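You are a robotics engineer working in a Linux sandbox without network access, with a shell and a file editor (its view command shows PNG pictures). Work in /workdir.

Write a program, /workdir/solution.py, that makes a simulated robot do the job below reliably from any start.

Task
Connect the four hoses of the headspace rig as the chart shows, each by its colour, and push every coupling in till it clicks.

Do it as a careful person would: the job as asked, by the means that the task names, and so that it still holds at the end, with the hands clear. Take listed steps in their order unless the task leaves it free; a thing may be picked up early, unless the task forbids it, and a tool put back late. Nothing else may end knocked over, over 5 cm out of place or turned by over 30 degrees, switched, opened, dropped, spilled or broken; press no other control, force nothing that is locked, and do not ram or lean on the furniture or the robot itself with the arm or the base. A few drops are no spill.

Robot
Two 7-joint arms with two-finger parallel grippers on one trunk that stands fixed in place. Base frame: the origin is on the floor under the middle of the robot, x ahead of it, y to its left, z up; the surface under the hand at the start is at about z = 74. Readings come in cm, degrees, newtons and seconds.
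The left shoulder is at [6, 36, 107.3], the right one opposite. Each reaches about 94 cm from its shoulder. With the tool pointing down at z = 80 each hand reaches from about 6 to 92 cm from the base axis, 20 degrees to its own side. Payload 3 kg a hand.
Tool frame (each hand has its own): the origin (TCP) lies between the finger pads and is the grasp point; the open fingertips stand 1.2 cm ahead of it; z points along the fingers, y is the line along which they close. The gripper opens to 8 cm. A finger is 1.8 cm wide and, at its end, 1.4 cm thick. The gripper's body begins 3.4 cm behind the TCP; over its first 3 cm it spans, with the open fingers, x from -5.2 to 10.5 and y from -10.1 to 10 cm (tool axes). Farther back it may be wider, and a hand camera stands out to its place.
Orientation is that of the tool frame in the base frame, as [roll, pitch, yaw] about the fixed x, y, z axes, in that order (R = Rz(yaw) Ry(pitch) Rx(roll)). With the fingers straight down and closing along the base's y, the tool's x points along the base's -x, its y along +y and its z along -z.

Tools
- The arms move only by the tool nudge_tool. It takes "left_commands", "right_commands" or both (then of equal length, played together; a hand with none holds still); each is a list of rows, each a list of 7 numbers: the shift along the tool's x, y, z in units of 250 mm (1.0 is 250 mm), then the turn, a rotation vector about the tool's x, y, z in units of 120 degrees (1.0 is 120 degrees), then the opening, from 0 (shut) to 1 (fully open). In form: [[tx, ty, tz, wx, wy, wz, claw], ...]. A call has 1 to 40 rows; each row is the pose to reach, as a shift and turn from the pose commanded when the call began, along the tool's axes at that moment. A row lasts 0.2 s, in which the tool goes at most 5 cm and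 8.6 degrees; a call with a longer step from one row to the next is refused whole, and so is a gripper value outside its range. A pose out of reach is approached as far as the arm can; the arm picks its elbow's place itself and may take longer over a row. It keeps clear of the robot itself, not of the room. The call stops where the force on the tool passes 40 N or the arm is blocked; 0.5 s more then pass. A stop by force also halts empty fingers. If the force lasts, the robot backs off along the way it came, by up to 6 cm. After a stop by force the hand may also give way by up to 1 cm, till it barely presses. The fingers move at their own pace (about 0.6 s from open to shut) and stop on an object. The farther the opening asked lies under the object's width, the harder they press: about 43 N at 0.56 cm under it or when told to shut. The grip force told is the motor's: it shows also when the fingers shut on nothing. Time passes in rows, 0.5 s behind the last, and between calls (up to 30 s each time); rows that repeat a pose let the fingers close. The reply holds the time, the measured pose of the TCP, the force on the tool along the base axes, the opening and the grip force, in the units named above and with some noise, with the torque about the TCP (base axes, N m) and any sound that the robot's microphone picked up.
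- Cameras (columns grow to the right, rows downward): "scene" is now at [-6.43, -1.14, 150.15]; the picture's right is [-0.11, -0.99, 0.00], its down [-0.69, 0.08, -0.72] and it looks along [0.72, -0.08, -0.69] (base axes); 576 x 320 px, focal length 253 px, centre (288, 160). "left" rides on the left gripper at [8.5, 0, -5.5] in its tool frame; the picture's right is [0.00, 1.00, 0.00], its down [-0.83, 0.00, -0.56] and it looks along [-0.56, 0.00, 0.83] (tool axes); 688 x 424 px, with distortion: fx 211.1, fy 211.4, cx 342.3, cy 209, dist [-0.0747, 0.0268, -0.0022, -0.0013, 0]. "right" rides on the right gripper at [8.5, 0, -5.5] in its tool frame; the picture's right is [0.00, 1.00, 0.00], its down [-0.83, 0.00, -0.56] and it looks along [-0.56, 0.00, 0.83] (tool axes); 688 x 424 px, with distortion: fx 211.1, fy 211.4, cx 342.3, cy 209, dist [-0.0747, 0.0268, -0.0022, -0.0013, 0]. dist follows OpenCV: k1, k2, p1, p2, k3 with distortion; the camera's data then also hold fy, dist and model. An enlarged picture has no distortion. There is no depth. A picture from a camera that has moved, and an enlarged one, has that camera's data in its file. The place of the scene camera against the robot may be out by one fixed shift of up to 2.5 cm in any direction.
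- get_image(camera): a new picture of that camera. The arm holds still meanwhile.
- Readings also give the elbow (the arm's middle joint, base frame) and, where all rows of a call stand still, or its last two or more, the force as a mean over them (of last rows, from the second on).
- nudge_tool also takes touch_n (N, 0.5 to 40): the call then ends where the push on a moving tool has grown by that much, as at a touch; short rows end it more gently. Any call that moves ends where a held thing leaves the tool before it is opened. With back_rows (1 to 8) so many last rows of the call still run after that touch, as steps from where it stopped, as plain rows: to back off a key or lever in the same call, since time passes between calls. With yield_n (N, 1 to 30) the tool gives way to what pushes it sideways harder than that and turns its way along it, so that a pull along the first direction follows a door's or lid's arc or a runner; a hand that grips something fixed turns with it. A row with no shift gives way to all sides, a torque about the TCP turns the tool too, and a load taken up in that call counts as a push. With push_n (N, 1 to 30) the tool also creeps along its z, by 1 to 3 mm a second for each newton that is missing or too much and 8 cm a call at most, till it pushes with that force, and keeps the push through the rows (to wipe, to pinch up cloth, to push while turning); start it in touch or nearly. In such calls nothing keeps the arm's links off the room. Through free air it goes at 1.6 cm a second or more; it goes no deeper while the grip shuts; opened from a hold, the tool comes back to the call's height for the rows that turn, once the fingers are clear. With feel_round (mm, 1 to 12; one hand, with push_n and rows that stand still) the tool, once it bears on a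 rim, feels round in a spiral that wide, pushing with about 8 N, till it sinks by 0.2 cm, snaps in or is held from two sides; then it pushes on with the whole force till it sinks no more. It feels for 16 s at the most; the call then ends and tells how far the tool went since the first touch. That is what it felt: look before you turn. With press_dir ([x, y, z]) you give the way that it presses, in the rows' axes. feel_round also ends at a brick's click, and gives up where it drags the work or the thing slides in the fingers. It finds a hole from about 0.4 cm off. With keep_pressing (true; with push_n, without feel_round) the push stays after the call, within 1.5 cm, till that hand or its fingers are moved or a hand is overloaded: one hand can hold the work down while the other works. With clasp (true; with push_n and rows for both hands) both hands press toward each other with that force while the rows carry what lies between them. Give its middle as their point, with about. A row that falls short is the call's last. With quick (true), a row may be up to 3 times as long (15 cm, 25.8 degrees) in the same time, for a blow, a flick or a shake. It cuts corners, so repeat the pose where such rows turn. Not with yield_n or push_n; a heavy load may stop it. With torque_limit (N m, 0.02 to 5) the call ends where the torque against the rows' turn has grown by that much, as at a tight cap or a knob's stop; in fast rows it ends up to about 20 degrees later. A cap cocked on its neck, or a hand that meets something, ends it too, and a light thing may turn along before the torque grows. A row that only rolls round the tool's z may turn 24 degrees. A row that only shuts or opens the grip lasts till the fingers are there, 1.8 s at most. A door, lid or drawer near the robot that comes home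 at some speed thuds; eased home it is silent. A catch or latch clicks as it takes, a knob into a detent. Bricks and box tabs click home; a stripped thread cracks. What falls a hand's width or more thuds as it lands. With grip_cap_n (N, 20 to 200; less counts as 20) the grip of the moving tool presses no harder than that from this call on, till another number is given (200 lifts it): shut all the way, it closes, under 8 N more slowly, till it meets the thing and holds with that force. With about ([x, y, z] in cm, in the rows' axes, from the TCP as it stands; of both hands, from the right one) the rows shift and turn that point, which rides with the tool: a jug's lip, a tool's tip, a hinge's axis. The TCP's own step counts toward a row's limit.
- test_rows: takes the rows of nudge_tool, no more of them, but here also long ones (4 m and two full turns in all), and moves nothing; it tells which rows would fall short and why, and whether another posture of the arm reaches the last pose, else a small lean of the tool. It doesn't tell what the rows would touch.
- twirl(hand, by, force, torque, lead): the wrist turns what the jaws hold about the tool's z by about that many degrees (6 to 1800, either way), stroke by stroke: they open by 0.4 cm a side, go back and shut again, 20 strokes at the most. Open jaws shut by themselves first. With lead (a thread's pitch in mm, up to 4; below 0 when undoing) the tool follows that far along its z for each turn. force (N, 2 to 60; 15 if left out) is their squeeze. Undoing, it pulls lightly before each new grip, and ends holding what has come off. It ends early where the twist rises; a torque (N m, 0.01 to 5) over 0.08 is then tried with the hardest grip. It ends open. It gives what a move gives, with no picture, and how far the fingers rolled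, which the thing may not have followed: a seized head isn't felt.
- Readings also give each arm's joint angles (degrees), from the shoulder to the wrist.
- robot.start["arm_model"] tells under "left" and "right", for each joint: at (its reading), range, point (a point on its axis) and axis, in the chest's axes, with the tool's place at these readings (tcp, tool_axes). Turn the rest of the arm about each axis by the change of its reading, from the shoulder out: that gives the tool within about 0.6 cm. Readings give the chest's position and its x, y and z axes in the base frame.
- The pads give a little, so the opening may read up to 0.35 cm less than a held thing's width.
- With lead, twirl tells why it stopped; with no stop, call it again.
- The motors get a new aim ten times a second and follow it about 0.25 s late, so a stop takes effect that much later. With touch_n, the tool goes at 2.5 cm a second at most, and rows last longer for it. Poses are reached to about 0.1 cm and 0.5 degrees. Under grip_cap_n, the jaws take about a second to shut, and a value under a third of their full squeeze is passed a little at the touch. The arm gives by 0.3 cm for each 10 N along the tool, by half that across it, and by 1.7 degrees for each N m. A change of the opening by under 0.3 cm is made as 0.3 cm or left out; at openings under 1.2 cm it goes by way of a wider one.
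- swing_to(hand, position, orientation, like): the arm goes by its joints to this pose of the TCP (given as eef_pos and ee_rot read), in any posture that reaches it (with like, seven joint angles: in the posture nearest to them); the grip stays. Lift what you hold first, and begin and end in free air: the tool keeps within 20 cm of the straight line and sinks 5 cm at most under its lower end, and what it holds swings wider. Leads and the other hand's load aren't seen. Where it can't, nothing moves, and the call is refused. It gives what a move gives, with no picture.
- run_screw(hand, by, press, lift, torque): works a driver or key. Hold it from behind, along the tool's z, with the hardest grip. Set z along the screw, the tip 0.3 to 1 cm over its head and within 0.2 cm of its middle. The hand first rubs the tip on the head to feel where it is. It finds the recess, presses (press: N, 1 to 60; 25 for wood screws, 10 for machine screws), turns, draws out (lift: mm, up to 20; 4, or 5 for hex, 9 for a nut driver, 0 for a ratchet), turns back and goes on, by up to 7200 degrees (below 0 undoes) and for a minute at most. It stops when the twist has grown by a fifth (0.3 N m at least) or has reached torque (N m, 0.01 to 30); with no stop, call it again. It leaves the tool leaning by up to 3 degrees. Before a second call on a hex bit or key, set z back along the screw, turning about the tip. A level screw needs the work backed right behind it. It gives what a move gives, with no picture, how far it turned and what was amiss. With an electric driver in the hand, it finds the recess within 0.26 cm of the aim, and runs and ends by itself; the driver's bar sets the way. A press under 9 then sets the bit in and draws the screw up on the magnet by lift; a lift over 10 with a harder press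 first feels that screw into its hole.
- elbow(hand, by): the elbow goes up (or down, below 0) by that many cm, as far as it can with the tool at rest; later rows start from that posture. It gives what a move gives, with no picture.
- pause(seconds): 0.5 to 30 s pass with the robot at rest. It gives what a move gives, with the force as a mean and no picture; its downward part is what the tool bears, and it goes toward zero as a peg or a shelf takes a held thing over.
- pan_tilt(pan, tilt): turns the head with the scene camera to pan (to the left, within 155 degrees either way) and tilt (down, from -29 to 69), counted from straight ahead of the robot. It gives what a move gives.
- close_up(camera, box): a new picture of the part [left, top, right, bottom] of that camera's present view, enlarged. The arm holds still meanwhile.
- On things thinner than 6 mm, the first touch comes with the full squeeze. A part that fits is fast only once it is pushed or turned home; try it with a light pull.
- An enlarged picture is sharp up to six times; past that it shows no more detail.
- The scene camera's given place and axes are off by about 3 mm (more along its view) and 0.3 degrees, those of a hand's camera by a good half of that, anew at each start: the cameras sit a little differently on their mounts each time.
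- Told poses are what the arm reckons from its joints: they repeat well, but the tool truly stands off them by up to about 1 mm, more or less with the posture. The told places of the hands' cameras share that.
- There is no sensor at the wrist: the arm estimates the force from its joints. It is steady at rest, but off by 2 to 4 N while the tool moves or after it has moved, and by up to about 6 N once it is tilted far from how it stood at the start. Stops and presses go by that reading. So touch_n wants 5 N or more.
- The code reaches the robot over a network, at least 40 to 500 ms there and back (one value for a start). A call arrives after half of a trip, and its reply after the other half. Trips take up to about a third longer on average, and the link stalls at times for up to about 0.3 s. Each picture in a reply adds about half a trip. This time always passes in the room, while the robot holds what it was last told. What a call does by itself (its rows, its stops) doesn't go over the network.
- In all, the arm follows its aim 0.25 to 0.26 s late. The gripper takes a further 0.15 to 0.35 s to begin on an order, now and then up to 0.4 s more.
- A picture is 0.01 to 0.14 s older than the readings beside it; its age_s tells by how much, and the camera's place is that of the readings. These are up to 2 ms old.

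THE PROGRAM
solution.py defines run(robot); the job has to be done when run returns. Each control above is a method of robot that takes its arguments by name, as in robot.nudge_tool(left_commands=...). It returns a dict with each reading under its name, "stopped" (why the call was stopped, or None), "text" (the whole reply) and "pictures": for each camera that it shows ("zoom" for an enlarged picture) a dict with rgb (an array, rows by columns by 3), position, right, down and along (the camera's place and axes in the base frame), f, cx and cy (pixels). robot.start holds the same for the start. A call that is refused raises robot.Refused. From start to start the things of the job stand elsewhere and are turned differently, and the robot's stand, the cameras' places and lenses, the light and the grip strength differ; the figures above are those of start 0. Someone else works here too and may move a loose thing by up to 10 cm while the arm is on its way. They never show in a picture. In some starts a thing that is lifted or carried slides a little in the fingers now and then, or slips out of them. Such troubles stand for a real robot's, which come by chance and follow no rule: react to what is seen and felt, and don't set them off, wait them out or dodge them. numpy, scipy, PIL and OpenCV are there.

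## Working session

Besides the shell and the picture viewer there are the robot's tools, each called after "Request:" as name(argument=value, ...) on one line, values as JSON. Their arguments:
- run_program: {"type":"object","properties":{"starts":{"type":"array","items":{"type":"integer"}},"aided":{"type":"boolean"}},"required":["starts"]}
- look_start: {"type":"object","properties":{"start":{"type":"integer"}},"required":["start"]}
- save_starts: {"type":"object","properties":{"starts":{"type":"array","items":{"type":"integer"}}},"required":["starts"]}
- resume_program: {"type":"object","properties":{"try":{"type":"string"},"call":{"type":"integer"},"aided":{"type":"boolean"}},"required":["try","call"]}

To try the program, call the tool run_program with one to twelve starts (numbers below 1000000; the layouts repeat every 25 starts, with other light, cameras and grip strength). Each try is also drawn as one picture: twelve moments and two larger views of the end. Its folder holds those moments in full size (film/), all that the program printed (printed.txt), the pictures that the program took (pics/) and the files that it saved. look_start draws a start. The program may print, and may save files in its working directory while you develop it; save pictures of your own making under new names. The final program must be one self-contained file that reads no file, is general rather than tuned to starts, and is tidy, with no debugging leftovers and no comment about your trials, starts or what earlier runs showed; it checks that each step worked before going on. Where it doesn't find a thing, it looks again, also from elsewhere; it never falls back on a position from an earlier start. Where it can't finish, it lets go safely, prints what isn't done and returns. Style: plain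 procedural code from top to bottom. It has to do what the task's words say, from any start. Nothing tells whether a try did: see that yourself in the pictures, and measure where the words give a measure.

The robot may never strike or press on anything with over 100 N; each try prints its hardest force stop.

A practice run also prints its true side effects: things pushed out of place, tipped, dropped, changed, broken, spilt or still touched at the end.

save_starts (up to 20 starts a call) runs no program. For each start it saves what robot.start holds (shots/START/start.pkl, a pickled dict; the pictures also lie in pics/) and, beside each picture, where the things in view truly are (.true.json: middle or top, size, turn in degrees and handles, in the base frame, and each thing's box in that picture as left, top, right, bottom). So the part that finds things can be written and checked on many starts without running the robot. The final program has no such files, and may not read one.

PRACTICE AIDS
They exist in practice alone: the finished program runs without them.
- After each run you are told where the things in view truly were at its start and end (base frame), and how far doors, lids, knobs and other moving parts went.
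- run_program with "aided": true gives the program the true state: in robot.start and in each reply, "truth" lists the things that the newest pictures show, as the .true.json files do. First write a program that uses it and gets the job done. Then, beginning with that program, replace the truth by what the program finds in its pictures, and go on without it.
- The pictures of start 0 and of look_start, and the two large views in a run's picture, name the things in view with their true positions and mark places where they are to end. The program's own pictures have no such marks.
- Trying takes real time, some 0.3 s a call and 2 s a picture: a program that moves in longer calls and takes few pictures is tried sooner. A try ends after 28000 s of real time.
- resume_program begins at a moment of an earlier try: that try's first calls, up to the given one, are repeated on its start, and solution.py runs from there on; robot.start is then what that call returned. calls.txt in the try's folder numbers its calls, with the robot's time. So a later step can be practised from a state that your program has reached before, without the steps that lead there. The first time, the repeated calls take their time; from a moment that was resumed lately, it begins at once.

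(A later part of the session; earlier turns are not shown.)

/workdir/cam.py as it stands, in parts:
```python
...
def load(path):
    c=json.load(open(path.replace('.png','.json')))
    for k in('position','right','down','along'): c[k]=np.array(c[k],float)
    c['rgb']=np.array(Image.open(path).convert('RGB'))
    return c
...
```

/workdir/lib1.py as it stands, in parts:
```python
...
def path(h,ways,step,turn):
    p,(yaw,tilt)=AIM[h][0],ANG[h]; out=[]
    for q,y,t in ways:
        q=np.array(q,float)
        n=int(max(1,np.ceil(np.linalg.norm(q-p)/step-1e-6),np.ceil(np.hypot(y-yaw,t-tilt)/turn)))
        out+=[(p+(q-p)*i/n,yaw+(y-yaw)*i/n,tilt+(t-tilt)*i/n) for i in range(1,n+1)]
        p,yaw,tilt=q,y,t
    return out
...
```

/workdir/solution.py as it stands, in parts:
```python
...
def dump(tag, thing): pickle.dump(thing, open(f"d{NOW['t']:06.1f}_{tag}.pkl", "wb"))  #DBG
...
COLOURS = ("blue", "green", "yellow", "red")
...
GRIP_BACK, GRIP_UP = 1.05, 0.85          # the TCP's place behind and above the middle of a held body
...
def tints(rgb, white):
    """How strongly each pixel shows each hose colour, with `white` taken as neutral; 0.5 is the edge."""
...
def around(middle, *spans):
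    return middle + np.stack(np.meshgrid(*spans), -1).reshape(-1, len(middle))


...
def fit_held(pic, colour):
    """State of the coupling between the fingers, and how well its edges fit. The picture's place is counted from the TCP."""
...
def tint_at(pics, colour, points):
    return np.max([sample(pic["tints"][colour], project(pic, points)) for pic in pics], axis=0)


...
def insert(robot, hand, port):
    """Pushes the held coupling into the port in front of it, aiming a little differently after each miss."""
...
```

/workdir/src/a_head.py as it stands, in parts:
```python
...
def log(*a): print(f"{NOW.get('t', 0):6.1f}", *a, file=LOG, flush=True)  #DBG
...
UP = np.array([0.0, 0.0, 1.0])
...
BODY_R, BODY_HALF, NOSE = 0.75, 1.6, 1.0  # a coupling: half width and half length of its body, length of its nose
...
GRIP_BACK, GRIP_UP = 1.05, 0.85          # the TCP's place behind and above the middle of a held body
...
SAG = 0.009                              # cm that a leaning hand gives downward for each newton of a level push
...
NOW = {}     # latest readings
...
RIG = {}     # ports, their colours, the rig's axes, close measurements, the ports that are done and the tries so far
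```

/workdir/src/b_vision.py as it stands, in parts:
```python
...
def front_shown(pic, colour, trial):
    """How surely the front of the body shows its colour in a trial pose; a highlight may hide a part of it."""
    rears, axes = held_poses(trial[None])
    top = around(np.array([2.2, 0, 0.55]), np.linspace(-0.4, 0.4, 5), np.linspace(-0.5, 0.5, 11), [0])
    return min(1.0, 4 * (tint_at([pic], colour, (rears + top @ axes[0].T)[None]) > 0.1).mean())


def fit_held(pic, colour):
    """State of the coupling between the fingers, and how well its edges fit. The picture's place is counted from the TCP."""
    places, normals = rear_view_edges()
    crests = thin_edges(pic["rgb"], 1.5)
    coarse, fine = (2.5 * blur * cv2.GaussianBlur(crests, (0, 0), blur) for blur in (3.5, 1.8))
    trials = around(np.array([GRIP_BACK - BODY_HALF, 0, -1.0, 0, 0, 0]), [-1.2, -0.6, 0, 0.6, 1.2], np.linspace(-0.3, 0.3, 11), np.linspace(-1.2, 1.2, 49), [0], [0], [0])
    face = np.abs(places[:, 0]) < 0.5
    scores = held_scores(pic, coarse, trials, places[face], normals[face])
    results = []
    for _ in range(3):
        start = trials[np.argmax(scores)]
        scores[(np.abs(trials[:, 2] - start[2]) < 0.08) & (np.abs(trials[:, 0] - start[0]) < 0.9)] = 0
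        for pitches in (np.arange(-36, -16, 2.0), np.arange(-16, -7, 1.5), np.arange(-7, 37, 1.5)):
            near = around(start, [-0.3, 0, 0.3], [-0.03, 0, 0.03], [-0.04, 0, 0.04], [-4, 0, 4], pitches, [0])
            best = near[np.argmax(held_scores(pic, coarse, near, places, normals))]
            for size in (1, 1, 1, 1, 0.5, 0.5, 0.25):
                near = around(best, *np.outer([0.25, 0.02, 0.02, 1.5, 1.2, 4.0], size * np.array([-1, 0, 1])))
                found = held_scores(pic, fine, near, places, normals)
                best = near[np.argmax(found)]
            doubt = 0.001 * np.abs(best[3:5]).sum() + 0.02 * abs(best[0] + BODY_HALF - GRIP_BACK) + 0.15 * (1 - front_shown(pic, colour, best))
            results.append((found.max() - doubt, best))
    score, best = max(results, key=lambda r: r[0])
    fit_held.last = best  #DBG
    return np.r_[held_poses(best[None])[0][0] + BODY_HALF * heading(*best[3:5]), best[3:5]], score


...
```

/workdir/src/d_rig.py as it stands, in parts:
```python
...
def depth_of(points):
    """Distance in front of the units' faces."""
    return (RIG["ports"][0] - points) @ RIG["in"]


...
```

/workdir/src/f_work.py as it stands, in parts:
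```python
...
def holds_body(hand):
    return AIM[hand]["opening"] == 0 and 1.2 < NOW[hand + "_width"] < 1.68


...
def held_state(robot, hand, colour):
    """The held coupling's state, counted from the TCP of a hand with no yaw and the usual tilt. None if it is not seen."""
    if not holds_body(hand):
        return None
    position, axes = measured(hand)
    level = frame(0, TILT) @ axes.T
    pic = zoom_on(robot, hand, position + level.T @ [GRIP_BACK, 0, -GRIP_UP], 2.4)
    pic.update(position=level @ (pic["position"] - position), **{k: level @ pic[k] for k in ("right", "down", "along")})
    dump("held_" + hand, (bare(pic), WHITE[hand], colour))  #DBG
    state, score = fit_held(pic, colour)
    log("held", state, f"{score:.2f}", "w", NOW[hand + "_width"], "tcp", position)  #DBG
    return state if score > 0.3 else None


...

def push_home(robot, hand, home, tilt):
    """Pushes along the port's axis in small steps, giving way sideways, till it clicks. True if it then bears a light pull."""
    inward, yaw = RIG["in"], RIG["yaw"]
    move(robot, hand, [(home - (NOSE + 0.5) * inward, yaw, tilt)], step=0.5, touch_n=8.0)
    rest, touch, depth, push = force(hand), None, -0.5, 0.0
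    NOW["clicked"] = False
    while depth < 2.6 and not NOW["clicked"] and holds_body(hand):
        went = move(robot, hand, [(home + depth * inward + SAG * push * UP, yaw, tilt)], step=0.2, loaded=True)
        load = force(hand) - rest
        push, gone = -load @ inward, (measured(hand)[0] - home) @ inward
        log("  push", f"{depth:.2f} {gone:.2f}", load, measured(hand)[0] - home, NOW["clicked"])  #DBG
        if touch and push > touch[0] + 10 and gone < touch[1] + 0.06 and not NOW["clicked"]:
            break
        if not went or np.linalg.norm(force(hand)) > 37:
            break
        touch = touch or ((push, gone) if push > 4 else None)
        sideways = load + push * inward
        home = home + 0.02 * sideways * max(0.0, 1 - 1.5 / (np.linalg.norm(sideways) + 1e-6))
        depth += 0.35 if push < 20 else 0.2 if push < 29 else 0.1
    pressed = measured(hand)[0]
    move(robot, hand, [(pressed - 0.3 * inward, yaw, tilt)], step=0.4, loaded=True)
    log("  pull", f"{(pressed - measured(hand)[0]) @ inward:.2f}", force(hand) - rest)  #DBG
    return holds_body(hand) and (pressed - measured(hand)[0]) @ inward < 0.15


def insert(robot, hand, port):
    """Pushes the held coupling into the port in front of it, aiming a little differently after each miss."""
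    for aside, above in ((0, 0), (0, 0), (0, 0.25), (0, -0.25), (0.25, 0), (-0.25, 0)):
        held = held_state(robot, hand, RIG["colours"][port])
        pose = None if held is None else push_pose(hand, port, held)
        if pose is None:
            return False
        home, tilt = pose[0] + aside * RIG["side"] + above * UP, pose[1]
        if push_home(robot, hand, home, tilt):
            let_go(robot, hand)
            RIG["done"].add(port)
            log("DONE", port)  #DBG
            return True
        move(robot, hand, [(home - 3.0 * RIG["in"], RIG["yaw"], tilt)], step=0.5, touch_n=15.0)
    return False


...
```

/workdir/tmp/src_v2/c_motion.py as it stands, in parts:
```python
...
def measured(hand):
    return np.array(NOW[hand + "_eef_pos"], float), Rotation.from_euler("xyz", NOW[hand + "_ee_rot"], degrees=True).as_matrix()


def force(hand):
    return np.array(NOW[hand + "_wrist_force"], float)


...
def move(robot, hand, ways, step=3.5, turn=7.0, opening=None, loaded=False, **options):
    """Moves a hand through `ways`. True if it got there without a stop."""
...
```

View /workdir/tmp/m.png

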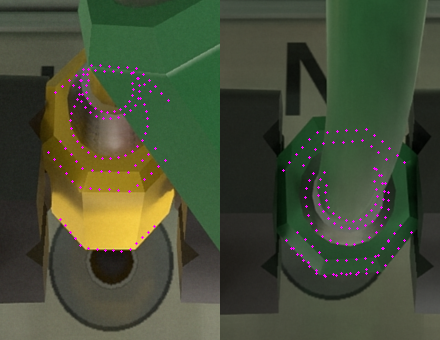

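```bash
cd /workdir && grep -B3 -A14 "held \[ *2.53" runs/015_start37/log.txt; grep -B3 -A14 "held \[ 1.57 -0.07" runs/018_start32/log.txt; sed -n 125,135p runs/018_start82/log.txt
```

```text
 456.5 above [65.78  4.84 74.68 78.92 -2.81] 0.72
 462.0 grip 1.43 [65.36  3.77 75.65] [-2.3 -2.6 -2.1]
 462.0 draw out 0.0
 474.0 held [ 2.53  0.15 -0.77 -1.5  -8.8 ] 0.39 w 1.43 tcp [ 70.45 -11.57  79.11]
 474.0   overhang -1.56 depth 3.87
 478.2   push -0.50 -0.51 [-2.   2.8  1.8] [-0.51 -0.01 -0.02] False
 479.2   push -0.15 -0.13 [-2.8  2.2  1.4] [-0.13 -0.1   0.01] False
 480.2   push 0.20 0.15 [-5.1  0.4  2.6] [ 0.15 -0.07 -0.01] False
 481.3   push 0.55 0.16 [-14.5  -1.3   2.4] [ 0.16 -0.06 -0.01] False
 482.3   push 0.90 0.16 [-22.6  -1.9   2.1] [ 0.16 -0.05 -0.01] False
 483.5   pull 0.30 [-2.3  0.4  1.1]
 485.4 held [  1.5    0.14  -0.72  -0.38 -12.4 ] 0.50 w 1.43 tcp [ 69.34 -11.63  78.43]
 485.4   overhang -0.96 depth 2.87
 489.8   push -0.50 -0.79 [-7.  -0.5  4. ] [-0.79  0.02  0.01] False
 490.9   push -0.15 -0.51 [-10.3  -0.7   3.6] [-0.51  0.01  0.07] False
 491.9   push 0.20 -0.39 [-15.3  -0.5   2.3] [-0.39  0.    0.03] False
 492.9 ['heard: snap']
 492.9   push 0.55 -0.04 [-15.7  -1.4   2.3] [-0.04  0.01  0.04] True
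 343.4   sight [70.41  0.95 74.84 32.35  1.4 ] 0.86 0.10
 343.4 above [70.41  0.95 74.84 32.35  1.4 ] 0.86
 348.9 grip 1.4 [69.58  0.53 75.56] [ 1.4  1.  -1.6]
 357.3 held [ 1.57 -0.07 -0.58  0.    9.5 ] 0.38 w 1.4 tcp [70.43 -7.36 79.05]
 357.3   overhang 1.22 depth 2.94
 357.3   overhang 1.01 depth 2.97
 361.3   push -0.50 -0.56 [-3.7 -1.4  0.7] [-0.56  0.01 -0.01] False
 362.4   push -0.15 -0.56 [-12.4  -2.5   1.5] [-0.56  0.03 -0.  ] False
 363.4   push 0.20 -0.55 [-24.3  -4.7   4.2] [-0.55  0.06  0.  ] False
 364.6   pull 0.19 [ 0.4 -0.2 -0.1]
 366.2 held [ 1.16 -0.11 -0.72 -0.75  1.4 ] 0.67 w 1.4 tcp [70.16 -7.33 78.91]
 366.2   overhang 0.75 depth 2.64
 370.7   push -0.50 -0.73 [-8.3 -1.8  3. ] [-0.73  0.01  0.09] False
 371.7   push -0.15 -0.55 [-14.5  -2.5   2.6] [-0.55  0.04  0.09] False
 372.7   push 0.20 -0.37 [-16.5  -1.6   2. ] [-0.38  0.05  0.08] False
 373.7 ['heard: snap']
 373.7   push 0.55 -0.06 [-18.8  -0.9   2.2] [-0.07  0.07  0.04] True
 375.0   pull 0.01 [ 6.3  2.  -2. ]
 316.9 survey g(65,1,54)1.0/1.0 y(69,2,38)1.0/1.0 under ['ry', 'yg'] seated {0, 2, 5, 6, 7}
 316.9 order ['y4', 'g3'] [1, 0, 2, 0, 0, 1, 1, 1]
 324.4 inspect yellow [69.48  1.57 74.76 39.39 -0.47] [([69.6, 1.5, 74.7], 40.0, 90), ([74.3, -28.7, 78.1], 0.0, 92)]
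 324.4 options port 4 plug(1.1,y29,f0.6,10.0) lift(0.0,y14,f1.4,5.5) drag(15.0,y74,f1.5,3.7)
 324.4 try port 4 plug 1.1 [68.63  0.96 75.6 ] 29
 324.4 hand right True
 329.4 port right 4 [75.92 -7.26 78.06] [76.37 -7.27 77.95]
 332.1   sight [69.66  1.57 74.66 39.3   1.43] 0.86 0.16
 332.1 above [69.66  1.57 74.66 39.3   1.43] 0.86
 337.3 grip 1.4 [68.72  0.86 75.61] [-1.4  1.1  2.6]
 348.1 held [ 2.86 -0.06 -1.32 -0.38  3.8 ] 0.34 w 1.4 tcp [70.65 -7.23 78.56]
```

```bash
cd /workdir && rm -rf tmp/src_v3 && cp -r src tmp/src_v3 && cat > t8.py <<'EOF'
import sys,pickle,glob,os,time
os.chdir('/workdir/tmp'); sys.path.insert(0,'/workdir')
import solution as S, numpy as np
from multiprocessing import Pool
os.chdir('/workdir')
def one(f):
    d=pickle.load(open(f,'rb')); pic,white=d[:2]; pic['tints']=S.tints(pic['rgb'],white)
    if len(d)<3: return None
    st,sh=S.fit_held(pic,d[2]); return f,st,sh
if __name__=='__main__':
    fs=sorted(glob.glob('runs/01[5-9]_*/d*_held_*.pkl')+glob.glob('runs/02*/d*_held_*.pkl'))
    r=[x for x in Pool(4).map(one,fs) if x]
    pickle.dump(r,open(sys.argv[1],'wb')); print(len(r))
EOF
nproc; time python3 t8.py tmp/held_old.pkl
```

```text
2
183
real	1m45.001s
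user	3m10.220s
sys	0m13.689s
```

```bash
cd /workdir && python3 - <<'EOF'
import re
p='src/b_vision.py'; s=open(p).read()
old="""            doubt = 0.001 * np.abs(best[3:5]).sum() + 0.02 * abs(best[0] + BODY_HALF - GRIP_BACK) + 0.15 * (1 - front_shown(pic, colour, best))
"""
new="""            slid = abs(best[0] + BODY_HALF - GRIP_BACK)
            doubt = 0.001 * np.abs(best[3:5]).sum() + 0.02 * slid + 0.03 * slid ** 2 + 0.15 * (1 - front_shown(pic, colour, best))
"""
assert old in s; open(p,'w').write(s.replace(old,new))
p='src/f_work.py'; s=open(p).read()
a=s.index('def push_home'); b=s.index('def insert(')
new='''def push_home(robot, hand, home, tilt):
    """Pushes along the port's axis in small steps, giving way sideways, till it clicks. True if the coupling then holds fast."""
    inward, yaw = RIG["in"], RIG["yaw"]
    move(robot, hand, [(home - (NOSE + 0.5) * inward, yaw, tilt)], step=0.5, touch_n=8.0)
    rest, touch, depth, push = force(hand), None, -0.5, 0.0
    NOW["clicked"] = False
    while depth < 4 and depth_of(measured(hand)[0]) > 1.5 and not NOW["clicked"] and holds_body(hand):
        went = move(robot, hand, [(home + depth * inward + SAG * push * UP, yaw, tilt)], step=0.2, loaded=True)
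        load = force(hand) - rest
        push, gone = -load @ inward, (measured(hand)[0] - home) @ inward
        log("  push", f"{depth:.2f} {gone:.2f}", load, measured(hand)[0] - home, NOW["clicked"])  #DBG
        if touch and push > touch[0] + 10 and gone < touch[1] + 0.06 and not NOW["clicked"]:
            break
        if not went or np.linalg.norm(force(hand)) > 37:
            break
        touch = touch or ((push, gone) if push > 4 else None)
        sideways = load + push * inward
        home = home + 0.02 * sideways * max(0.0, 1 - 1.5 / (np.linalg.norm(sideways) + 1e-6))
        depth += 0.35 if push < 20 else 0.2 if push < 29 else 0.1
    return holds_fast(robot, hand, rest, tilt)


def holds_fast(robot, hand, rest, tilt):
    """Pulls at the held coupling: lightly if it has clicked, else harder than the friction of a port can bear."""
    pressed = measured(hand)[0]
    for pull in (0.3, 0.55, 0.8, 1.05):
        move(robot, hand, [(pressed - pull * RIG["in"], RIG["yaw"], tilt)], step=0.4, loaded=True)
        log("  pull", f"{(pressed - measured(hand)[0]) @ RIG['in']:.2f}", force(hand) - rest)  #DBG
        if not holds_body(hand) or (pressed - measured(hand)[0]) @ RIG["in"] > 0.1 + 0.2 * pull:
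            return False
        if NOW["clicked"] or (force(hand) - rest) @ RIG["in"] > 18:
            return True
    return False


'''
s=s[:a]+new+s[b:]
open(p,'w').write(s)
EOF
./build.sh; python3 t8.py tmp/held_new.pkl; python3 - <<'EOF'
import pickle,numpy as np
np.set_printoptions(precision=2,suppress=True)
a=pickle.load(open('/workdir/tmp/held_old.pkl','rb')); b=pickle.load(open('/workdir/tmp/held_new.pkl','rb'))
for (f,s,q),(g,t,r) in zip(a,b):
    if np.abs(s-t).max()>0.05 or r<0.45: print(f,s,round(q,2),t,round(r,2))
print(np.percentile([x[2] for x in b],[0,1,5,25,50,75,100]))
EOF
```

```text
1289 solution.py
183
runs/015_start25/d0158.9_held_right.pkl [ 1.49 -0.13 -1.11  0.    5.3 ] 0.72 [ 1.41 -0.13 -1.09  0.    5.3 ] 0.71
runs/015_start37/d0474.0_held_right.pkl [ 2.53  0.15 -0.77 -1.5  -8.8 ] 0.39 [  1.25  -0.12  -0.62  -7.38 -15.6 ] 0.33
runs/018_start32/d0357.3_held_right.pkl [ 1.57 -0.07 -0.58  0.    9.5 ] 0.38 [ 1.57 -0.07 -0.58  0.    9.5 ] 0.37
runs/018_start54/d0053.8_held_left.pkl [ 1.14 -0.07 -0.81  0.   28.1 ] 0.43 [ 1.14 -0.07 -0.81  0.   28.1 ] 0.43
runs/018_start82/d0348.1_held_right.pkl [ 2.86 -0.06 -1.32 -0.38  3.8 ] 0.34 [  0.45  -0.04  -1.63  -2.12 -27.1 ] 0.33
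[0.33 0.36 0.54 0.61 0.64 0.67 0.72]
```

```bash
cd /workdir && python3 - <<'EOF'
import pickle,numpy as np
np.set_printoptions(precision=2,suppress=True)
b=pickle.load(open('/workdir/tmp/held_new.pkl','rb'))
S=np.array([x[1] for x in b if x[2]>0.45])
nose=S[:,:3]+2.6*np.c_[np.cos(np.radians(S[:,4])),np.sin(np.radians(S[:,3])),np.sin(np.radians(S[:,4]))]
for q in (5,25,50,75,95): print(q,np.percentile(S,q,axis=0),np.percentile(nose,q,axis=0))
EOF
```

```text
5 [ 0.85 -0.28 -1.27 -1.12 -5.83] [ 3.45 -0.28 -1.26]
25 [ 1.07 -0.11 -1.05 -0.38  0.5 ] [ 3.67 -0.12 -1.01]
50 [ 1.2   0.01 -0.92  0.    0.8 ] [ 3.79  0.   -0.9 ]
75 [ 1.35  0.11 -0.8   0.    1.1 ] [ 3.94  0.1  -0.78]
95 [ 1.53  0.19 -0.67  0.38  4.16] [ 4.12  0.2  -0.66]
```

```bash
cd /workdir && cat > t9.py <<'EOF'
import sys,pickle,glob,os,time
os.chdir('/workdir/tmp'); sys.path.insert(0,'/workdir')
import solution as S, numpy as np
os.chdir('/workdir')
b=pickle.load(open('tmp/held_new.pkl','rb'))
own=[];oth=[]
for f,st,sc in b:
    pic,white,colour=pickle.load(open(f,'rb')); pic['tints']=S.tints(pic['rgb'],white)
    pts=S.around(np.array([S.GRIP_BACK,0,-S.GRIP_UP]),np.linspace(-1.4,1.4,15),np.linspace(-0.7,0.7,15),[0.5])
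    v={c:(S.tint_at([pic],c,pts[None])>0.3).mean() for c in S.COLOURS}
    own.append(v[colour]); oth.append(max(x for c,x in v.items() if c!=colour))
    if own[-1]<0.3 or oth[-1]>0.1: print(f,colour,{c:round(x,2) for c,x in v.items()},round(sc,2))
print(np.percentile(own,[0,1,5,50]),np.percentile(oth,[50,95,99,100]))
EOF
python3 t9.py
```

```text
runs/015_start34/d0391.7_held_left.pkl green {'blue': np.float64(0.0), 'green': np.float64(0.28), 'yellow': np.float64(0.0), 'red': np.float64(0.0)} 0.57
runs/015_start35/d0384.7_held_left.pkl green {'blue': np.float64(0.0), 'green': np.float64(0.29), 'yellow': np.float64(0.0), 'red': np.float64(0.0)} 0.63
runs/015_start37/d0485.4_held_right.pkl green {'blue': np.float64(0.0), 'green': np.float64(0.24), 'yellow': np.float64(0.0), 'red': np.float64(0.0)} 0.49
runs/016_start32/d0561.4_held_left.pkl blue {'blue': np.float64(0.2), 'green': np.float64(0.0), 'yellow': np.float64(0.0), 'red': np.float64(0.0)} 0.6
runs/018_start32/d0357.3_held_right.pkl yellow {'blue': np.float64(0.0), 'green': np.float64(0.27), 'yellow': np.float64(0.72), 'red': np.float64(0.0)} 0.37
[0.2  0.28 0.4  0.79] [0.   0.   0.01 0.27]
```

```bash
cd /workdir && python3 - <<'EOF'
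p='src/b_vision.py'; s=open(p).read()
old='''def fit_held(pic, colour):'''
new='''def held_colour(pic):
    """The hose colour that shows most between the fingers. The picture's place is counted from the TCP."""
    top = around(np.array([GRIP_BACK, 0, -GRIP_UP]), np.linspace(-1.4, 1.4, 15), np.linspace(-0.7, 0.7, 15), [0.5])
    return max(COLOURS, key=lambda colour: tint_at([pic], colour, top[None]).mean())


def fit_held(pic, colour):'''
s=s.replace(old,new); open(p,'w').write(s)
p='src/f_work.py'; s=open(p).read()
old='''    return state if score > 0.3 else None
'''
new='''    if score < 0.25 or held_colour(pic) != colour:
        return None
    return state if score > 0.41 else np.array([GRIP_BACK, 0, -GRIP_UP, 0, 0])
'''
assert old in s
s=s.replace(old,new)
old='''    """The held coupling's state, counted from the TCP of a hand with no yaw and the usual tilt. None if it is not seen."""'''
new='''    """The held coupling's state, counted from the TCP of a hand with no yaw and the usual tilt.
    One that is partly hidden is taken to sit as it was gripped. None if no coupling of this colour is seen."""'''
assert old in s
s=s.replace(old,new); open(p,'w').write(s)
EOF
./build.sh; cat > t9.py <<'EOF'
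import sys,pickle,glob,os,time
os.chdir('/workdir/tmp'); sys.path.insert(0,'/workdir')
import solution as S, numpy as np
os.chdir('/workdir')
b=pickle.load(open('tmp/held_new.pkl','rb'))
for f,st,sc in b:
    pic,white,colour=pickle.load(open(f,'rb')); pic['tints']=S.tints(pic['rgb'],white)
    if S.held_colour(pic)!=colour: print(f)
print('ok')
EOF
python3 t9.py; grep -n "^ *[0-9]* " runs/018_start82/calls.txt | awk '$0 ~ /31[0-9]\.[0-9]/' | head; df -h /workdir | tail -1; du -sh runs
```

```text
1298 solution.py
ok
193:193 310.1 s nudge_tool
194:194 311.3 s nudge_tool
195:195 312.2 s nudge_tool
196:196 313.2 s nudge_tool
197:197 314.5 s nudge_tool
198:198 316.9 s nudge_tool
199:199 316.9 s close_up
200:200 317.1 s get_image
201:201 317.6 s close_up
202:202 317.7 s get_image
/dev/vda        252G  4.0G   78G   5% /
2.6G	runs
```

Request:
run_program(starts=[82,75,76,77,78,79,81,83,84,85,107,112], aided=true)

```text
start 82: the program ran to its end; ended at 488 s after 316 calls; force stops 0; side effects: none; picture: runs/019_start82/film.png
truly, at the start (base frame, cm): blue hose middle [50.7, -14.0, 74.4]; blue hose coupling middle [62.4, -8.7, 74.7], turned -89.0 degrees; blue hose coupling middle [62.6, -18.7, 74.7], turned -89.0 degrees; green hose middle [51.4, 15.6, 74.5]; green hose coupling middle [58.7, 26.1, 74.7], turned -58.0 degrees; green hose coupling middle [64.1, 17.6, 74.8], turned -59.0 degrees; yellow hose middle [55.4, 8.0, 74.5]; yellow hose coupling middle [68.3, 7.7, 74.7], turned -114.0 degrees; yellow hose coupling middle [64.1, -1.3, 74.7], turned -114.0 degrees; red hose middle [49.6, -27.2, 74.4]; red hose coupling middle [62.4, -28.1, 74.7], turned -116.0 degrees; red hose coupling middle [58.0, -37.0, 74.7], turned -116.0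 degrees
truly, at the end (base frame, cm): blue hose middle [63.0, 17.5, 76.1]; blue hose coupling middle [74.4, 25.3, 78.1], turned -90.0 degrees; blue hose coupling middle [74.4, 10.0, 78.2], turned -91.0 degrees; green hose middle [63.5, 9.0, 76.5]; green hose coupling middle [74.3, 19.7, 78.2], turned -89.0 degrees; green hose coupling middle [74.4, -1.7, 78.2], turned -90.0 degrees; yellow hose middle [63.5, -17.8, 76.5]; yellow hose coupling middle [74.2, -7.3, 78.2], turned -90.0 degrees; yellow hose coupling middle [74.4, -28.7, 78.2], turned -91.0 degrees; red hose middle [62.9, -26.6, 76.2]; red hose coupling middle [74.3, -19.0, 78.2], turned -89.0 degrees; red hose coupling middle [74.3, -34.3, 78.2], turned -90.0 degrees; leather sleeve middle [55.0, -57.5, 75.8], turned -90.0 degrees; gold shoulder plate middle [52.0, -65.5, 74.6], turned -90.0 degrees; square flacon middle [65.0, -56.5, 78.5], turned -90.0 degrees; blue neck insert middle [61.0, -65.5, 74.7], turned -90.0 degrees
All four hoses are connected; every coupling clicked in and bore a light pull.
tries [1, 1, 2, 1, 1, 1, 1, 1]

start 75: the program ran to its end; ended at 482 s after 278 calls; force stops 0; side effects: none; picture: runs/019_start75/film.png
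truly, at the start (base frame, cm): blue hose middle [53.9, -17.5, 74.4]; blue hose coupling middle [65.3, -11.7, 74.7], turned -86.0 degrees; blue hose coupling middle [66.0, -21.6, 74.7], turned -86.0 degrees; green hose middle [53.9, 13.4, 74.5]; green hose coupling middle [66.6, 14.7, 74.7], turned -107.0 degrees; green hose coupling middle [63.9, 5.0, 74.7], turned -109.0 degrees; yellow hose middle [58.3, 8.1, 74.4]; yellow hose coupling middle [71.2, 8.6, 74.7], turned -111.0 degrees; yellow hose coupling middle [67.6, -0.7, 74.7], turned -111.0 degrees; red hose middle [57.2, -40.6, 74.4]; red hose coupling middle [67.1, -32.3, 74.7], turned -73.0 degrees; red hose coupling middle [70.1, -41.8, 74.7], turned -73.0 degrees
truly, at the end (base frame, cm): blue hose middle [62.9, 17.5, 76.1]; blue hose coupling middle [74.3, 25.3, 78.2], turned -89.0 degrees; blue hose coupling middle [74.4, 10.0, 78.2], turned -91.0 degrees; green hose middle [63.6, 9.2, 76.1]; green hose coupling middle [74.4, 19.7, 78.2], turned -89.0 degrees; green hose coupling middle [74.4, -1.7, 78.2], turned -89.0 degrees; yellow hose middle [63.6, -17.8, 76.0]; yellow hose coupling middle [74.3, -7.3, 78.1], turned -90.0 degrees; yellow hose coupling middle [74.3, -28.6, 78.2], turned -92.0 degrees; red hose middle [62.9, -26.6, 76.2]; red hose coupling middle [74.4, -19.0, 78.2], turned -90.0 degrees; red hose coupling middle [74.4, -34.3, 78.2], turned -90.0 degrees; leather sleeve middle [55.0, -57.5, 75.8], turned -90.0 degrees; gold shoulder plate middle [52.0, -65.5, 74.6], turned -90.0 degrees; square flacon middle [65.0, -56.5, 78.5], turned -90.0 degrees; blue neck insert middle [61.0, -65.5, 74.7], turned -90.0 degrees
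All four hoses are connected; every coupling clicked in and bore a light pull.
tries [1, 1, 1, 1, 1, 1, 1, 1]

start 76: the program ran to its end; ended at 541 s after 324 calls; force stops 0; side effects: none; picture: runs/019_start76/film.png
truly, at the start (base frame, cm): blue hose middle [52.4, -5.2, 74.4]; blue hose coupling middle [65.1, -7.3, 74.7], turned -122.0 degrees; blue hose coupling middle [59.8, -15.8, 74.7], turned -122.0 degrees; green hose middle [55.7, 29.4, 74.4]; green hose coupling middle [68.3, 31.9, 74.7], turned -102.0 degrees; green hose coupling middle [66.3, 22.1, 74.7], turned -102.0 degrees; yellow hose middle [57.3, 14.9, 74.4]; yellow hose coupling middle [70.1, 13.3, 74.7], turned -120.0 degrees; yellow hose coupling middle [65.1, 4.7, 74.7], turned -120.0 degrees; red hose middle [54.9, -38.0, 74.4]; red hose coupling middle [63.8, -28.6, 74.7], turned -66.0 degrees; red hose coupling middle [67.8, -37.8, 74.7], turned -66.0 degrees
truly, at the end (base frame, cm): blue hose middle [63.0, 17.6, 76.0]; blue hose coupling middle [74.4, 25.3, 78.1], turned -90.0 degrees; blue hose coupling middle [74.3, 10.0, 78.1], turned -91.0 degrees; green hose middle [63.9, 8.7, 76.6]; green hose coupling middle [74.4, 19.6, 78.2], turned -89.0 degrees; green hose coupling middle [74.4, -1.7, 78.2], turned -90.0 degrees; yellow hose middle [63.5, -17.9, 76.5]; yellow hose coupling middle [74.4, -7.3, 78.2], turned -90.0 degrees; yellow hose coupling middle [74.4, -28.7, 78.2], turned -91.0 degrees; red hose middle [62.9, -26.6, 76.1]; red hose coupling middle [74.4, -19.0, 78.2], turned -90.0 degrees; red hose coupling middle [74.4, -34.3, 78.2], turned -90.0 degrees; leather sleeve middle [55.0, -57.5, 75.8], turned -90.0 degrees; gold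 shoulder plate middle [52.0, -65.5, 74.6], turned -90.0 degrees; square flacon middle [65.0, -56.5, 78.5], turned -90.0 degrees; blue neck insert middle [61.0, -65.5, 74.7], turned -90.0 degrees
All four hoses are connected; every coupling clicked in and bore a light pull.
tries [1, 1, 1, 2, 1, 1, 1, 1]

start 77: the program ran to its end; ended at 538 s after 299 calls; force stops 0; side effects: none; picture: runs/019_start77/film.png
truly, at the start (base frame, cm): blue hose middle [52.7, -17.9, 74.4]; blue hose coupling middle [65.5, -19.3, 74.7], turned -119.0 degrees; blue hose coupling middle [60.6, -28.1, 74.7], turned -119.0 degrees; green hose middle [58.3, 14.5, 74.4]; green hose coupling middle [71.0, 16.1, 74.7], turned -105.0 degrees; green hose coupling middle [68.3, 6.5, 74.7], turned -105.0 degrees; yellow hose middle [52.2, -1.0, 74.4]; yellow hose coupling middle [65.0, -1.9, 74.7], turned -117.0 degrees; yellow hose coupling middle [60.5, -10.8, 74.7], turned -117.0 degrees; red hose middle [46.2, -32.8, 74.4]; red hose coupling middle [58.9, -34.7, 74.7], turned -121.0 degrees; red hose coupling middle [53.7, -43.2, 74.7], turned -121.0 degrees
truly, at the end (base frame, cm): blue hose middle [62.9, 7.6, 76.0]; blue hose coupling middle [74.2, 15.2, 78.1], turned -89.0 degrees; blue hose coupling middle [74.4, 0.0, 78.2], turned -90.0 degrees; green hose middle [63.6, -0.9, 76.4]; green hose coupling middle [74.4, 9.7, 78.2], turned -90.0 degrees; green hose coupling middle [74.4, -11.7, 78.2], turned -91.0 degrees; yellow hose middle [63.5, -27.9, 76.5]; yellow hose coupling middle [74.4, -17.3, 78.2], turned -90.0 degrees; yellow hose coupling middle [74.3, -38.7, 78.2], turned -91.0 degrees; red hose middle [62.9, -36.5, 76.2]; red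 hose coupling middle [74.3, -29.0, 78.2], turned -90.0 degrees; red hose coupling middle [74.3, -44.3, 78.2], turned -91.0 degrees; leather sleeve middle [55.0, -67.5, 75.8], turned -90.0 degrees; square flacon middle [65.0, -66.5, 78.5], turned -90.0 degrees; gold shoulder plate middle [52.0, -75.5, 74.6], turned -90.0 degrees; blue neck insert middle [61.0, -75.5, 74.7], turned -90.0 degrees
All four hoses are connected; every coupling clicked in and bore a light pull.
tries [1, 1, 2, 1, 1, 1, 1, 1]

start 78: the program ran to its end; ended at 416 s after 281 calls; force stops 0; side effects: none; picture: runs/019_start78/film.png
truly, at the start (base frame, cm): blue hose middle [54.1, -4.2, 74.4]; blue hose coupling middle [66.9, -6.3, 74.7], turned -122.0 degrees; blue hose coupling middle [61.7, -14.3, 74.7], turned -120.0 degrees; green hose middle [52.1, 16.0, 74.4]; green hose coupling middle [62.2, 23.9, 74.7], turned -75.0 degrees; green hose coupling middle [64.8, 14.3, 74.7], turned -75.0 degrees; yellow hose middle [54.3, 2.5, 74.6]; yellow hose coupling middle [64.4, 9.9, 74.7], turned -75.0 degrees; yellow hose coupling middle [66.6, 3.1, 74.8], turned -66.0 degrees; red hose middle [58.5, -31.9, 74.4]; red hose coupling middle [70.0, -26.2, 74.7], turned -86.0 degrees; red hose coupling middle [70.7, -36.2, 74.7], turned -86.0 degrees
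truly, at the end (base frame, cm): blue hose middle [63.0, 17.6, 76.2]; blue hose coupling middle [74.4, 25.3, 78.2], turned -89.0 degrees; blue hose coupling middle [74.4, 10.0, 78.2], turned -90.0 degrees; green hose middle [63.6, 9.1, 76.0]; green hose coupling middle [74.3, 19.7, 78.2], turned -90.0 degrees; green hose coupling middle [74.3, -1.6, 78.1], turned -92.0 degrees; yellow hose middle [63.5, -17.9, 76.4]; yellow hose coupling middle [74.4, -7.3, 78.2], turned -90.0 degrees; yellow hose coupling middle [74.4, -28.7, 78.2], turned -91.0 degrees; red hose middle [63.0, -26.6, 76.1]; red hose coupling middle [74.4, -19.0, 78.2], turned -90.0 degrees; red hose coupling middle [74.4, -34.3, 78.2], turned -90.0 degrees; leather sleeve middle [55.0, -57.5, 75.8], turned -90.0 degrees; gold shoulder plate middle [52.0, -65.5, 74.6], turned -90.0 degrees; square flacon middle [65.0, -56.5, 78.5], turned -90.0 degrees; blue neck insert middle [61.0, -65.5, 74.7], turned -90.0 degrees
All four hoses are connected; every coupling clicked in and bore a light pull.
tries [1, 1, 1, 1, 1, 1, 1, 1]

start 79: the program ran to its end; ended at 572 s after 343 calls; force stops 0; side effects: none; picture: runs/019_start79/film.png
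truly, at the start (base frame, cm): blue hose middle [57.7, -4.4, 74.4]; blue hose coupling middle [69.9, -1.2, 74.7], turned -101.0 degrees; blue hose coupling middle [69.0, -11.2, 74.7], turned -99.0 degrees; green hose middle [49.7, 11.3, 74.4]; green hose coupling middle [59.6, 19.6, 74.7], turned -73.0 degrees; green hose coupling middle [62.5, 10.0, 74.7], turned -73.0 degrees; yellow hose middle [53.4, -5.2, 74.5]; yellow hose coupling middle [66.5, -8.4, 74.7], turned -121.0 degrees; yellow hose coupling middle [61.1, -13.1, 74.7], turned -108.0 degrees; red hose middle [56.2, -40.2, 74.4]; red hose coupling middle [64.1, -30.0, 74.7], turned -60.0 degrees; red hose coupling middle [69.0, -38.7, 74.7], turned -60.0 degrees
truly, at the end (base frame, cm): blue hose middle [64.3, 8.5, 76.4]; blue hose coupling middle [74.3, 20.2, 78.2], turned -87.0 degrees; blue hose coupling middle [74.3, 4.9, 78.2], turned -86.0 degrees; green hose middle [63.7, 5.4, 76.3]; green hose coupling middle [74.4, 14.7, 78.2], turned -91.0 degrees; green hose coupling middle [74.4, -6.6, 78.2], turned -92.0 degrees; yellow hose middle [63.5, -23.0, 76.2]; yellow hose coupling middle [74.3, -12.3, 78.2], turned -92.0 degrees; yellow hose coupling middle [74.3, -33.6, 78.2], turned -92.0 degrees; red hose middle [62.9, -31.5, 76.1]; red hose coupling middle [74.4, -24.0, 78.2], turned -90.0 degrees; red hose coupling middle [74.3, -39.3, 78.1], turned -91.0 degrees; leather sleeve middle [55.0, -62.5, 75.8], turned -90.0 degrees; square flacon middle [65.0, -61.5, 78.5], turned -90.0 degrees; gold shoulder plate middle [52.0, -70.5, 74.6], turned -90.0 degrees; blue neck insert middle [61.0, -70.5, 74.7], turned -90.0 degrees
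All four hoses are connected; every coupling clicked in and bore a light pull.
tries [1, 1, 4, 1, 1, 1, 1, 1]

start 81: the program ran to its end; ended at 546 s after 328 calls; force stops 0; side effects: none; picture: runs/019_start81/film.png
truly, at the start (base frame, cm): blue hose middle [57.3, -22.4, 74.4]; blue hose coupling middle [69.5, -18.2, 74.7], turned -93.0 degrees; blue hose coupling middle [68.9, -28.2, 74.7], turned -93.0 degrees; green hose middle [48.7, 12.9, 74.4]; green hose coupling middle [61.2, 15.9, 74.7], turned -99.0 degrees; green hose coupling middle [59.6, 6.0, 74.7], turned -99.0 degrees; yellow hose middle [53.4, -8.4, 74.4]; yellow hose coupling middle [63.5, -0.4, 74.7], turned -74.0 degrees; yellow hose coupling middle [66.2, -10.0, 74.7], turned -74.0 degrees; red hose middle [52.3, -48.1, 74.4]; red hose coupling middle [61.6, -39.2, 74.7], turned -69.0 degrees; red hose coupling middle [65.2, -48.5, 74.7], turned -69.0 degrees
truly, at the end (base frame, cm): blue hose middle [64.2, 3.8, 76.0]; blue hose coupling middle [74.3, 15.2, 78.2], turned -87.0 degrees; blue hose coupling middle [74.3, -0.1, 78.1], turned -88.0 degrees; green hose middle [63.6, -1.0, 76.2]; green hose coupling middle [74.4, 9.7, 78.2], turned -89.0 degrees; green hose coupling middle [74.3, -11.7, 78.2], turned -91.0 degrees; yellow hose middle [63.5, -27.9, 76.5]; yellow hose coupling middle [74.3, -17.3, 78.2], turned -91.0 degrees; yellow hose coupling middle [74.3, -38.7, 78.2], turned -91.0 degrees; red hose middle [62.9, -36.5, 76.2]; red hose coupling middle [74.3, -29.0, 78.2], turned -90.0 degrees; red hose coupling middle [74.3, -44.3, 78.2], turned -91.0 degrees; leather sleeve middle [55.0, -67.5, 75.8], turned -90.0 degrees; square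 flacon middle [65.0, -66.5, 78.5], turned -90.0 degrees; gold shoulder plate middle [52.0, -75.5, 74.6], turned -90.0 degrees; blue neck insert middle [61.0, -75.5, 74.7], turned -90.0 degrees
All four hoses are connected; every coupling clicked in and bore a light pull.
tries [1, 1, 1, 3, 1, 1, 1, 1]

start 83: the program ran to its end; ended at 416 s after 278 calls; force stops 0; side effects: none; picture: runs/019_start83/film.png
truly, at the start (base frame, cm): blue hose middle [58.4, -16.9, 74.4]; blue hose coupling middle [65.2, -5.9, 74.7], turned -55.0 degrees; blue hose coupling middle [70.9, -14.1, 74.7], turned -54.0 degrees; green hose middle [54.4, 21.5, 74.4]; green hose coupling middle [63.4, 30.7, 74.7], turned -67.0 degrees; green hose coupling middle [67.3, 21.5, 74.7], turned -67.0 degrees; yellow hose middle [54.1, 4.6, 74.4]; yellow hose coupling middle [66.1, 9.3, 74.7], turned -92.0 degrees; yellow hose coupling middle [65.7, -0.7, 74.7], turned -92.0 degrees; red hose middle [56.0, -27.6, 74.5]; red hose coupling middle [68.0, -24.4, 74.8], turned -96.0 degrees; red hose coupling middle [67.7, -31.9, 74.7], turned -89.0 degrees; square flacon middle [65.0, -56.5, 78.5], turned -90.0 degrees; leather sleeve middle [55.0, -57.5, 75.8], turned -90.0 degrees; dip tube pump middle [72.0, -64.5, 79.8], turned -90.0 degrees
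truly, at the end (base frame, cm): blue hose middle [62.9, 17.5, 76.1]; blue hose coupling middle [74.4, 25.2, 78.2], turned -88.0 degrees; blue hose coupling middle [74.3, 10.0, 78.2], turned -90.0 degrees; green hose middle [63.6, 9.2, 76.4]; green hose coupling middle [74.3, 19.7, 78.2], turned -90.0 degrees; green hose coupling middle [74.4, -1.7, 78.2], turned -91.0 degrees; yellow hose middle [63.5, -18.0, 76.5]; yellow hose coupling middle [74.4, -7.3, 78.2], turned -90.0 degrees; yellow hose coupling middle [74.3, -28.7, 78.2], turned -91.0 degrees; red hose middle [62.9, -26.6, 76.2]; red hose coupling middle [74.3, -19.0, 78.2], turned -90.0 degrees; red hose coupling middle [74.3, -34.3, 78.2], turned -90.0 degrees; leather sleeve middle [55.0, -57.5, 75.8], turned -90.0 degrees; gold shoulder plate middle [52.0, -65.5, 74.6], turned -90.0 degrees; square flacon middle [65.0, -56.5, 78.5], turned -90.0 degrees; blue neck insert middle [61.0, -65.5, 74.7], turned -90.0 degrees
All four hoses are connected; every coupling clicked in and bore a light pull.
tries [1, 1, 1, 1, 1, 1, 1, 1]

start 84: the program ran to its end; ended at 419 s after 269 calls; force stops 0; side effects: none; picture: runs/019_start84/film.png
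truly, at the start (base frame, cm): blue hose middle [54.2, -2.5, 74.4]; blue hose coupling middle [66.9, -5.0, 74.7], turned -126.0 degrees; blue hose coupling middle [61.3, -12.9, 74.7], turned -119.0 degrees; green hose middle [54.3, 24.3, 74.4]; green hose coupling middle [66.0, 29.7, 74.7], turned -88.0 degrees; green hose coupling middle [66.3, 19.7, 74.7], turned -88.0 degrees; yellow hose middle [52.6, 0.3, 74.5]; yellow hose coupling middle [60.4, 10.1, 74.7], turned -59.0 degrees; yellow hose coupling middle [64.4, 3.9, 74.8], turned -51.0 degrees; red hose middle [53.0, -22.7, 74.4]; red hose coupling middle [65.7, -24.4, 74.7], turned -120.0 degrees; red hose coupling middle [60.7, -33.1, 74.7], turned -120.0 degrees; square flacon middle [65.0, -51.5, 78.5], turned -90.0 degrees; dip tube pump middle [72.0, -59.5, 79.8], turned -90.0 degrees; leather sleeve middle [55.0, -52.5, 75.8], turned -90.0 degrees
truly, at the end (base frame, cm): blue hose middle [63.1, 22.7, 75.9]; blue hose coupling middle [74.3, 30.4, 78.2], turned -92.0 degrees; blue hose coupling middle [74.3, 15.0, 78.2], turned -91.0 degrees; green hose middle [64.5, 14.1, 77.4]; green hose coupling middle [74.4, 3.3, 78.2], turned -90.0 degrees; green hose coupling middle [74.4, 24.7, 78.2], turned -89.0 degrees; yellow hose middle [63.9, -12.6, 77.4]; yellow hose coupling middle [74.4, -2.3, 78.2], turned -89.0 degrees; yellow hose coupling middle [74.3, -23.7, 78.2], turned 89.0 degrees; red hose middle [62.9, -21.6, 76.2]; red hose coupling middle [74.3, -14.0, 78.2], turned -90.0 degrees; red hose coupling middle [74.4, -29.3, 78.2], turned -91.0 degrees; leather sleeve middle [55.0, -52.5, 75.8], turned -90.0 degrees; gold shoulder plate middle [52.0, -60.5, 74.6], turned -90.0 degrees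; square flacon middle [65.0, -51.5, 78.5], turned -90.0 degrees; blue neck insert middle [61.0, -60.5, 74.7], turned -90.0 degrees
All four hoses are connected; every coupling clicked in and bore a light pull.
tries [1, 1, 1, 1, 1, 1, 1, 1]

start 85: the program ran to its end; ended at 506 s after 315 calls; force stops 3, the hardest at 50 N; side effects: none; picture: runs/019_start85/film.png
truly, at the start (base frame, cm): blue hose middle [51.2, -16.3, 74.6]; blue hose coupling middle [62.3, -11.1, 74.8], turned -88.0 degrees; blue hose coupling middle [63.8, -19.6, 74.8], turned -86.0 degrees; green hose middle [51.3, 28.2, 74.4]; green hose coupling middle [64.1, 29.4, 74.7], turned -107.0 degrees; green hose coupling middle [61.1, 19.8, 74.7], turned -107.0 degrees; yellow hose middle [57.1, 9.0, 74.4]; yellow hose coupling middle [69.8, 7.0, 74.7], turned -122.0 degrees; yellow hose coupling middle [64.5, -1.5, 74.7], turned -122.0 degrees; red hose middle [58.1, -17.0, 74.4]; red hose coupling middle [70.6, -19.8, 74.7], turned -126.0 degrees; red hose coupling middle [64.8, -28.0, 74.7], turned -124.0 degrees
truly, at the end (base frame, cm): blue hose middle [65.3, 14.0, 80.4]; blue hose coupling middle [74.3, 25.2, 78.2], turned 93.0 degrees; blue hose coupling middle [74.1, 10.0, 78.1], turned -90.0 degrees; green hose middle [63.5, 9.3, 78.0]; green hose coupling middle [74.3, 19.7, 78.2], turned -90.0 degrees; green hose coupling middle [74.3, -1.7, 78.2], turned -90.0 degrees; yellow hose middle [63.5, -17.9, 76.4]; yellow hose coupling middle [74.3, -7.3, 78.2], turned -91.0 degrees; yellow hose coupling middle [74.4, -28.7, 78.2], turned -91.0 degrees; red hose middle [62.9, -26.6, 76.1]; red hose coupling middle [74.3, -19.0, 78.2], turned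 -90.0 degrees; red hose coupling middle [74.4, -34.3, 78.2], turned -91.0 degrees; leather sleeve middle [55.0, -57.5, 75.8], turned -90.0 degrees; gold shoulder plate middle [52.0, -65.5, 74.6], turned -90.0 degrees; square flacon middle [65.0, -56.5, 78.5], turned -90.0 degrees; blue neck insert middle [61.0, -65.5, 74.7], turned -90.0 degrees
All four hoses are connected; every coupling clicked in and bore a light pull.
tries [1, 1, 1, 3, 1, 1, 1, 1]

start 107: the program ran to its end; ended at 609 s after 329 calls; force stops 0; side effects: none; picture: runs/019_start107/film.png
truly, at the start (base frame, cm): blue hose middle [50.7, -14.0, 74.4]; blue hose coupling middle [62.4, -8.7, 74.7], turned -89.0 degrees; blue hose coupling middle [62.6, -18.7, 74.7], turned -89.0 degrees; green hose middle [51.4, 15.5, 74.5]; green hose coupling middle [58.8, 26.1, 74.7], turned -58.0 degrees; green hose coupling middle [64.1, 17.6, 74.8], turned -59.0 degrees; yellow hose middle [55.4, 8.0, 74.5]; yellow hose coupling middle [68.3, 7.7, 74.7], turned -114.0 degrees; yellow hose coupling middle [64.1, -1.4, 74.7], turned -115.0 degrees; red hose middle [49.6, -27.2, 74.4]; red hose coupling middle [62.4, -28.1, 74.7], turned -116.0 degrees; red hose coupling middle [58.0, -37.0, 74.7], turned -116.0 degrees
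truly, at the end (base frame, cm): blue hose middle [63.0, 17.6, 76.1]; blue hose coupling middle [74.4, 25.3, 78.1], turned -90.0 degrees; blue hose coupling middle [74.4, 10.0, 78.2], turned -90.0 degrees; green hose middle [63.5, 9.0, 76.4]; green hose coupling middle [74.4, 19.7, 78.2], turned -89.0 degrees; green hose coupling middle [74.4, -1.7, 78.2], turned -91.0 degrees; yellow hose middle [63.5, -17.8, 76.4]; yellow hose coupling middle [74.4, -7.3, 78.2], turned -90.0 degrees; yellow hose coupling middle [74.3, -28.7, 78.2], turned -91.0 degrees; red hose middle [62.9, -26.6, 76.1]; red hose coupling middle [74.4, -19.0, 78.1], turned -90.0 degrees; red hose coupling middle [74.3, -34.3, 78.2], turned -90.0 degrees; leather sleeve middle [55.0, -57.5, 75.8], turned -90.0 degrees; gold shoulder plate middle [52.0, -65.5, 74.6], turned -90.0 degrees; square flacon middle [65.0, -56.5, 78.5], turned -90.0 degrees; blue neck insert middle [61.0, -65.5, 74.7], turned -90.0 degrees
All four hoses are connected; every coupling clicked in and bore a light pull.
tries [1, 1, 2, 2, 1, 1, 1, 1]

start 112: the program ran to its end; ended at 506 s after 301 calls; force stops 0; side effects: none; picture: runs/019_start112/film.png
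truly, at the start (base frame, cm): blue hose middle [54.6, -6.0, 74.5]; blue hose coupling middle [68.3, -5.0, 74.7], turned -106.0 degrees; blue hose coupling middle [63.2, -15.1, 74.8], turned -111.0 degrees; green hose middle [51.0, 5.2, 74.5]; green hose coupling middle [63.8, 5.2, 74.7], turned -113.0 degrees; green hose coupling middle [60.0, -4.2, 74.8], turned -115.0 degrees; yellow hose middle [52.2, -6.5, 74.6]; yellow hose coupling middle [63.3, -0.1, 74.9], turned -79.0 degrees; yellow hose coupling middle [64.4, -8.8, 74.7], turned -79.0 degrees; red hose middle [54.8, -42.6, 74.4]; red hose coupling middle [63.3, -32.9, 74.7], turned -64.0 degrees; red hose coupling middle [67.7, -41.9, 74.7], turned -64.0 degrees
truly, at the end (base frame, cm): blue hose middle [63.0, 7.9, 76.1]; blue hose coupling middle [74.3, 15.3, 78.2], turned -90.0 degrees; blue hose coupling middle [74.4, 0.0, 78.2], turned -90.0 degrees; green hose middle [63.8, -0.4, 77.3]; green hose coupling middle [74.3, 9.7, 78.2], turned -90.0 degrees; green hose coupling middle [74.3, -11.6, 78.2], turned 89.0 degrees; yellow hose middle [63.7, -26.9, 76.4]; yellow hose coupling middle [74.4, -17.3, 78.2], turned -91.0 degrees; yellow hose coupling middle [74.3, -38.6, 78.2], turned -93.0 degrees; red hose middle [63.1, -35.6, 76.1]; red hose coupling middle [74.4, -29.0, 78.1], turned -90.0 degrees; red hose coupling middle [74.4, -44.3, 78.2], turned -91.0 degrees; leather sleeve middle [55.0, -67.5, 75.8], turned -90.0 degrees; square flacon middle [65.0, -66.5, 78.5], turned -90.0 degrees; gold shoulder plate middle [52.0, -75.5, 74.6], turned -90.0 degrees; blue neck insert middle [61.0, -75.5, 74.7], turned -90.0 degrees
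All four hoses are connected; every coupling clicked in and bore a light pull.
tries [1, 1, 2, 1, 1, 1, 1, 1]
```

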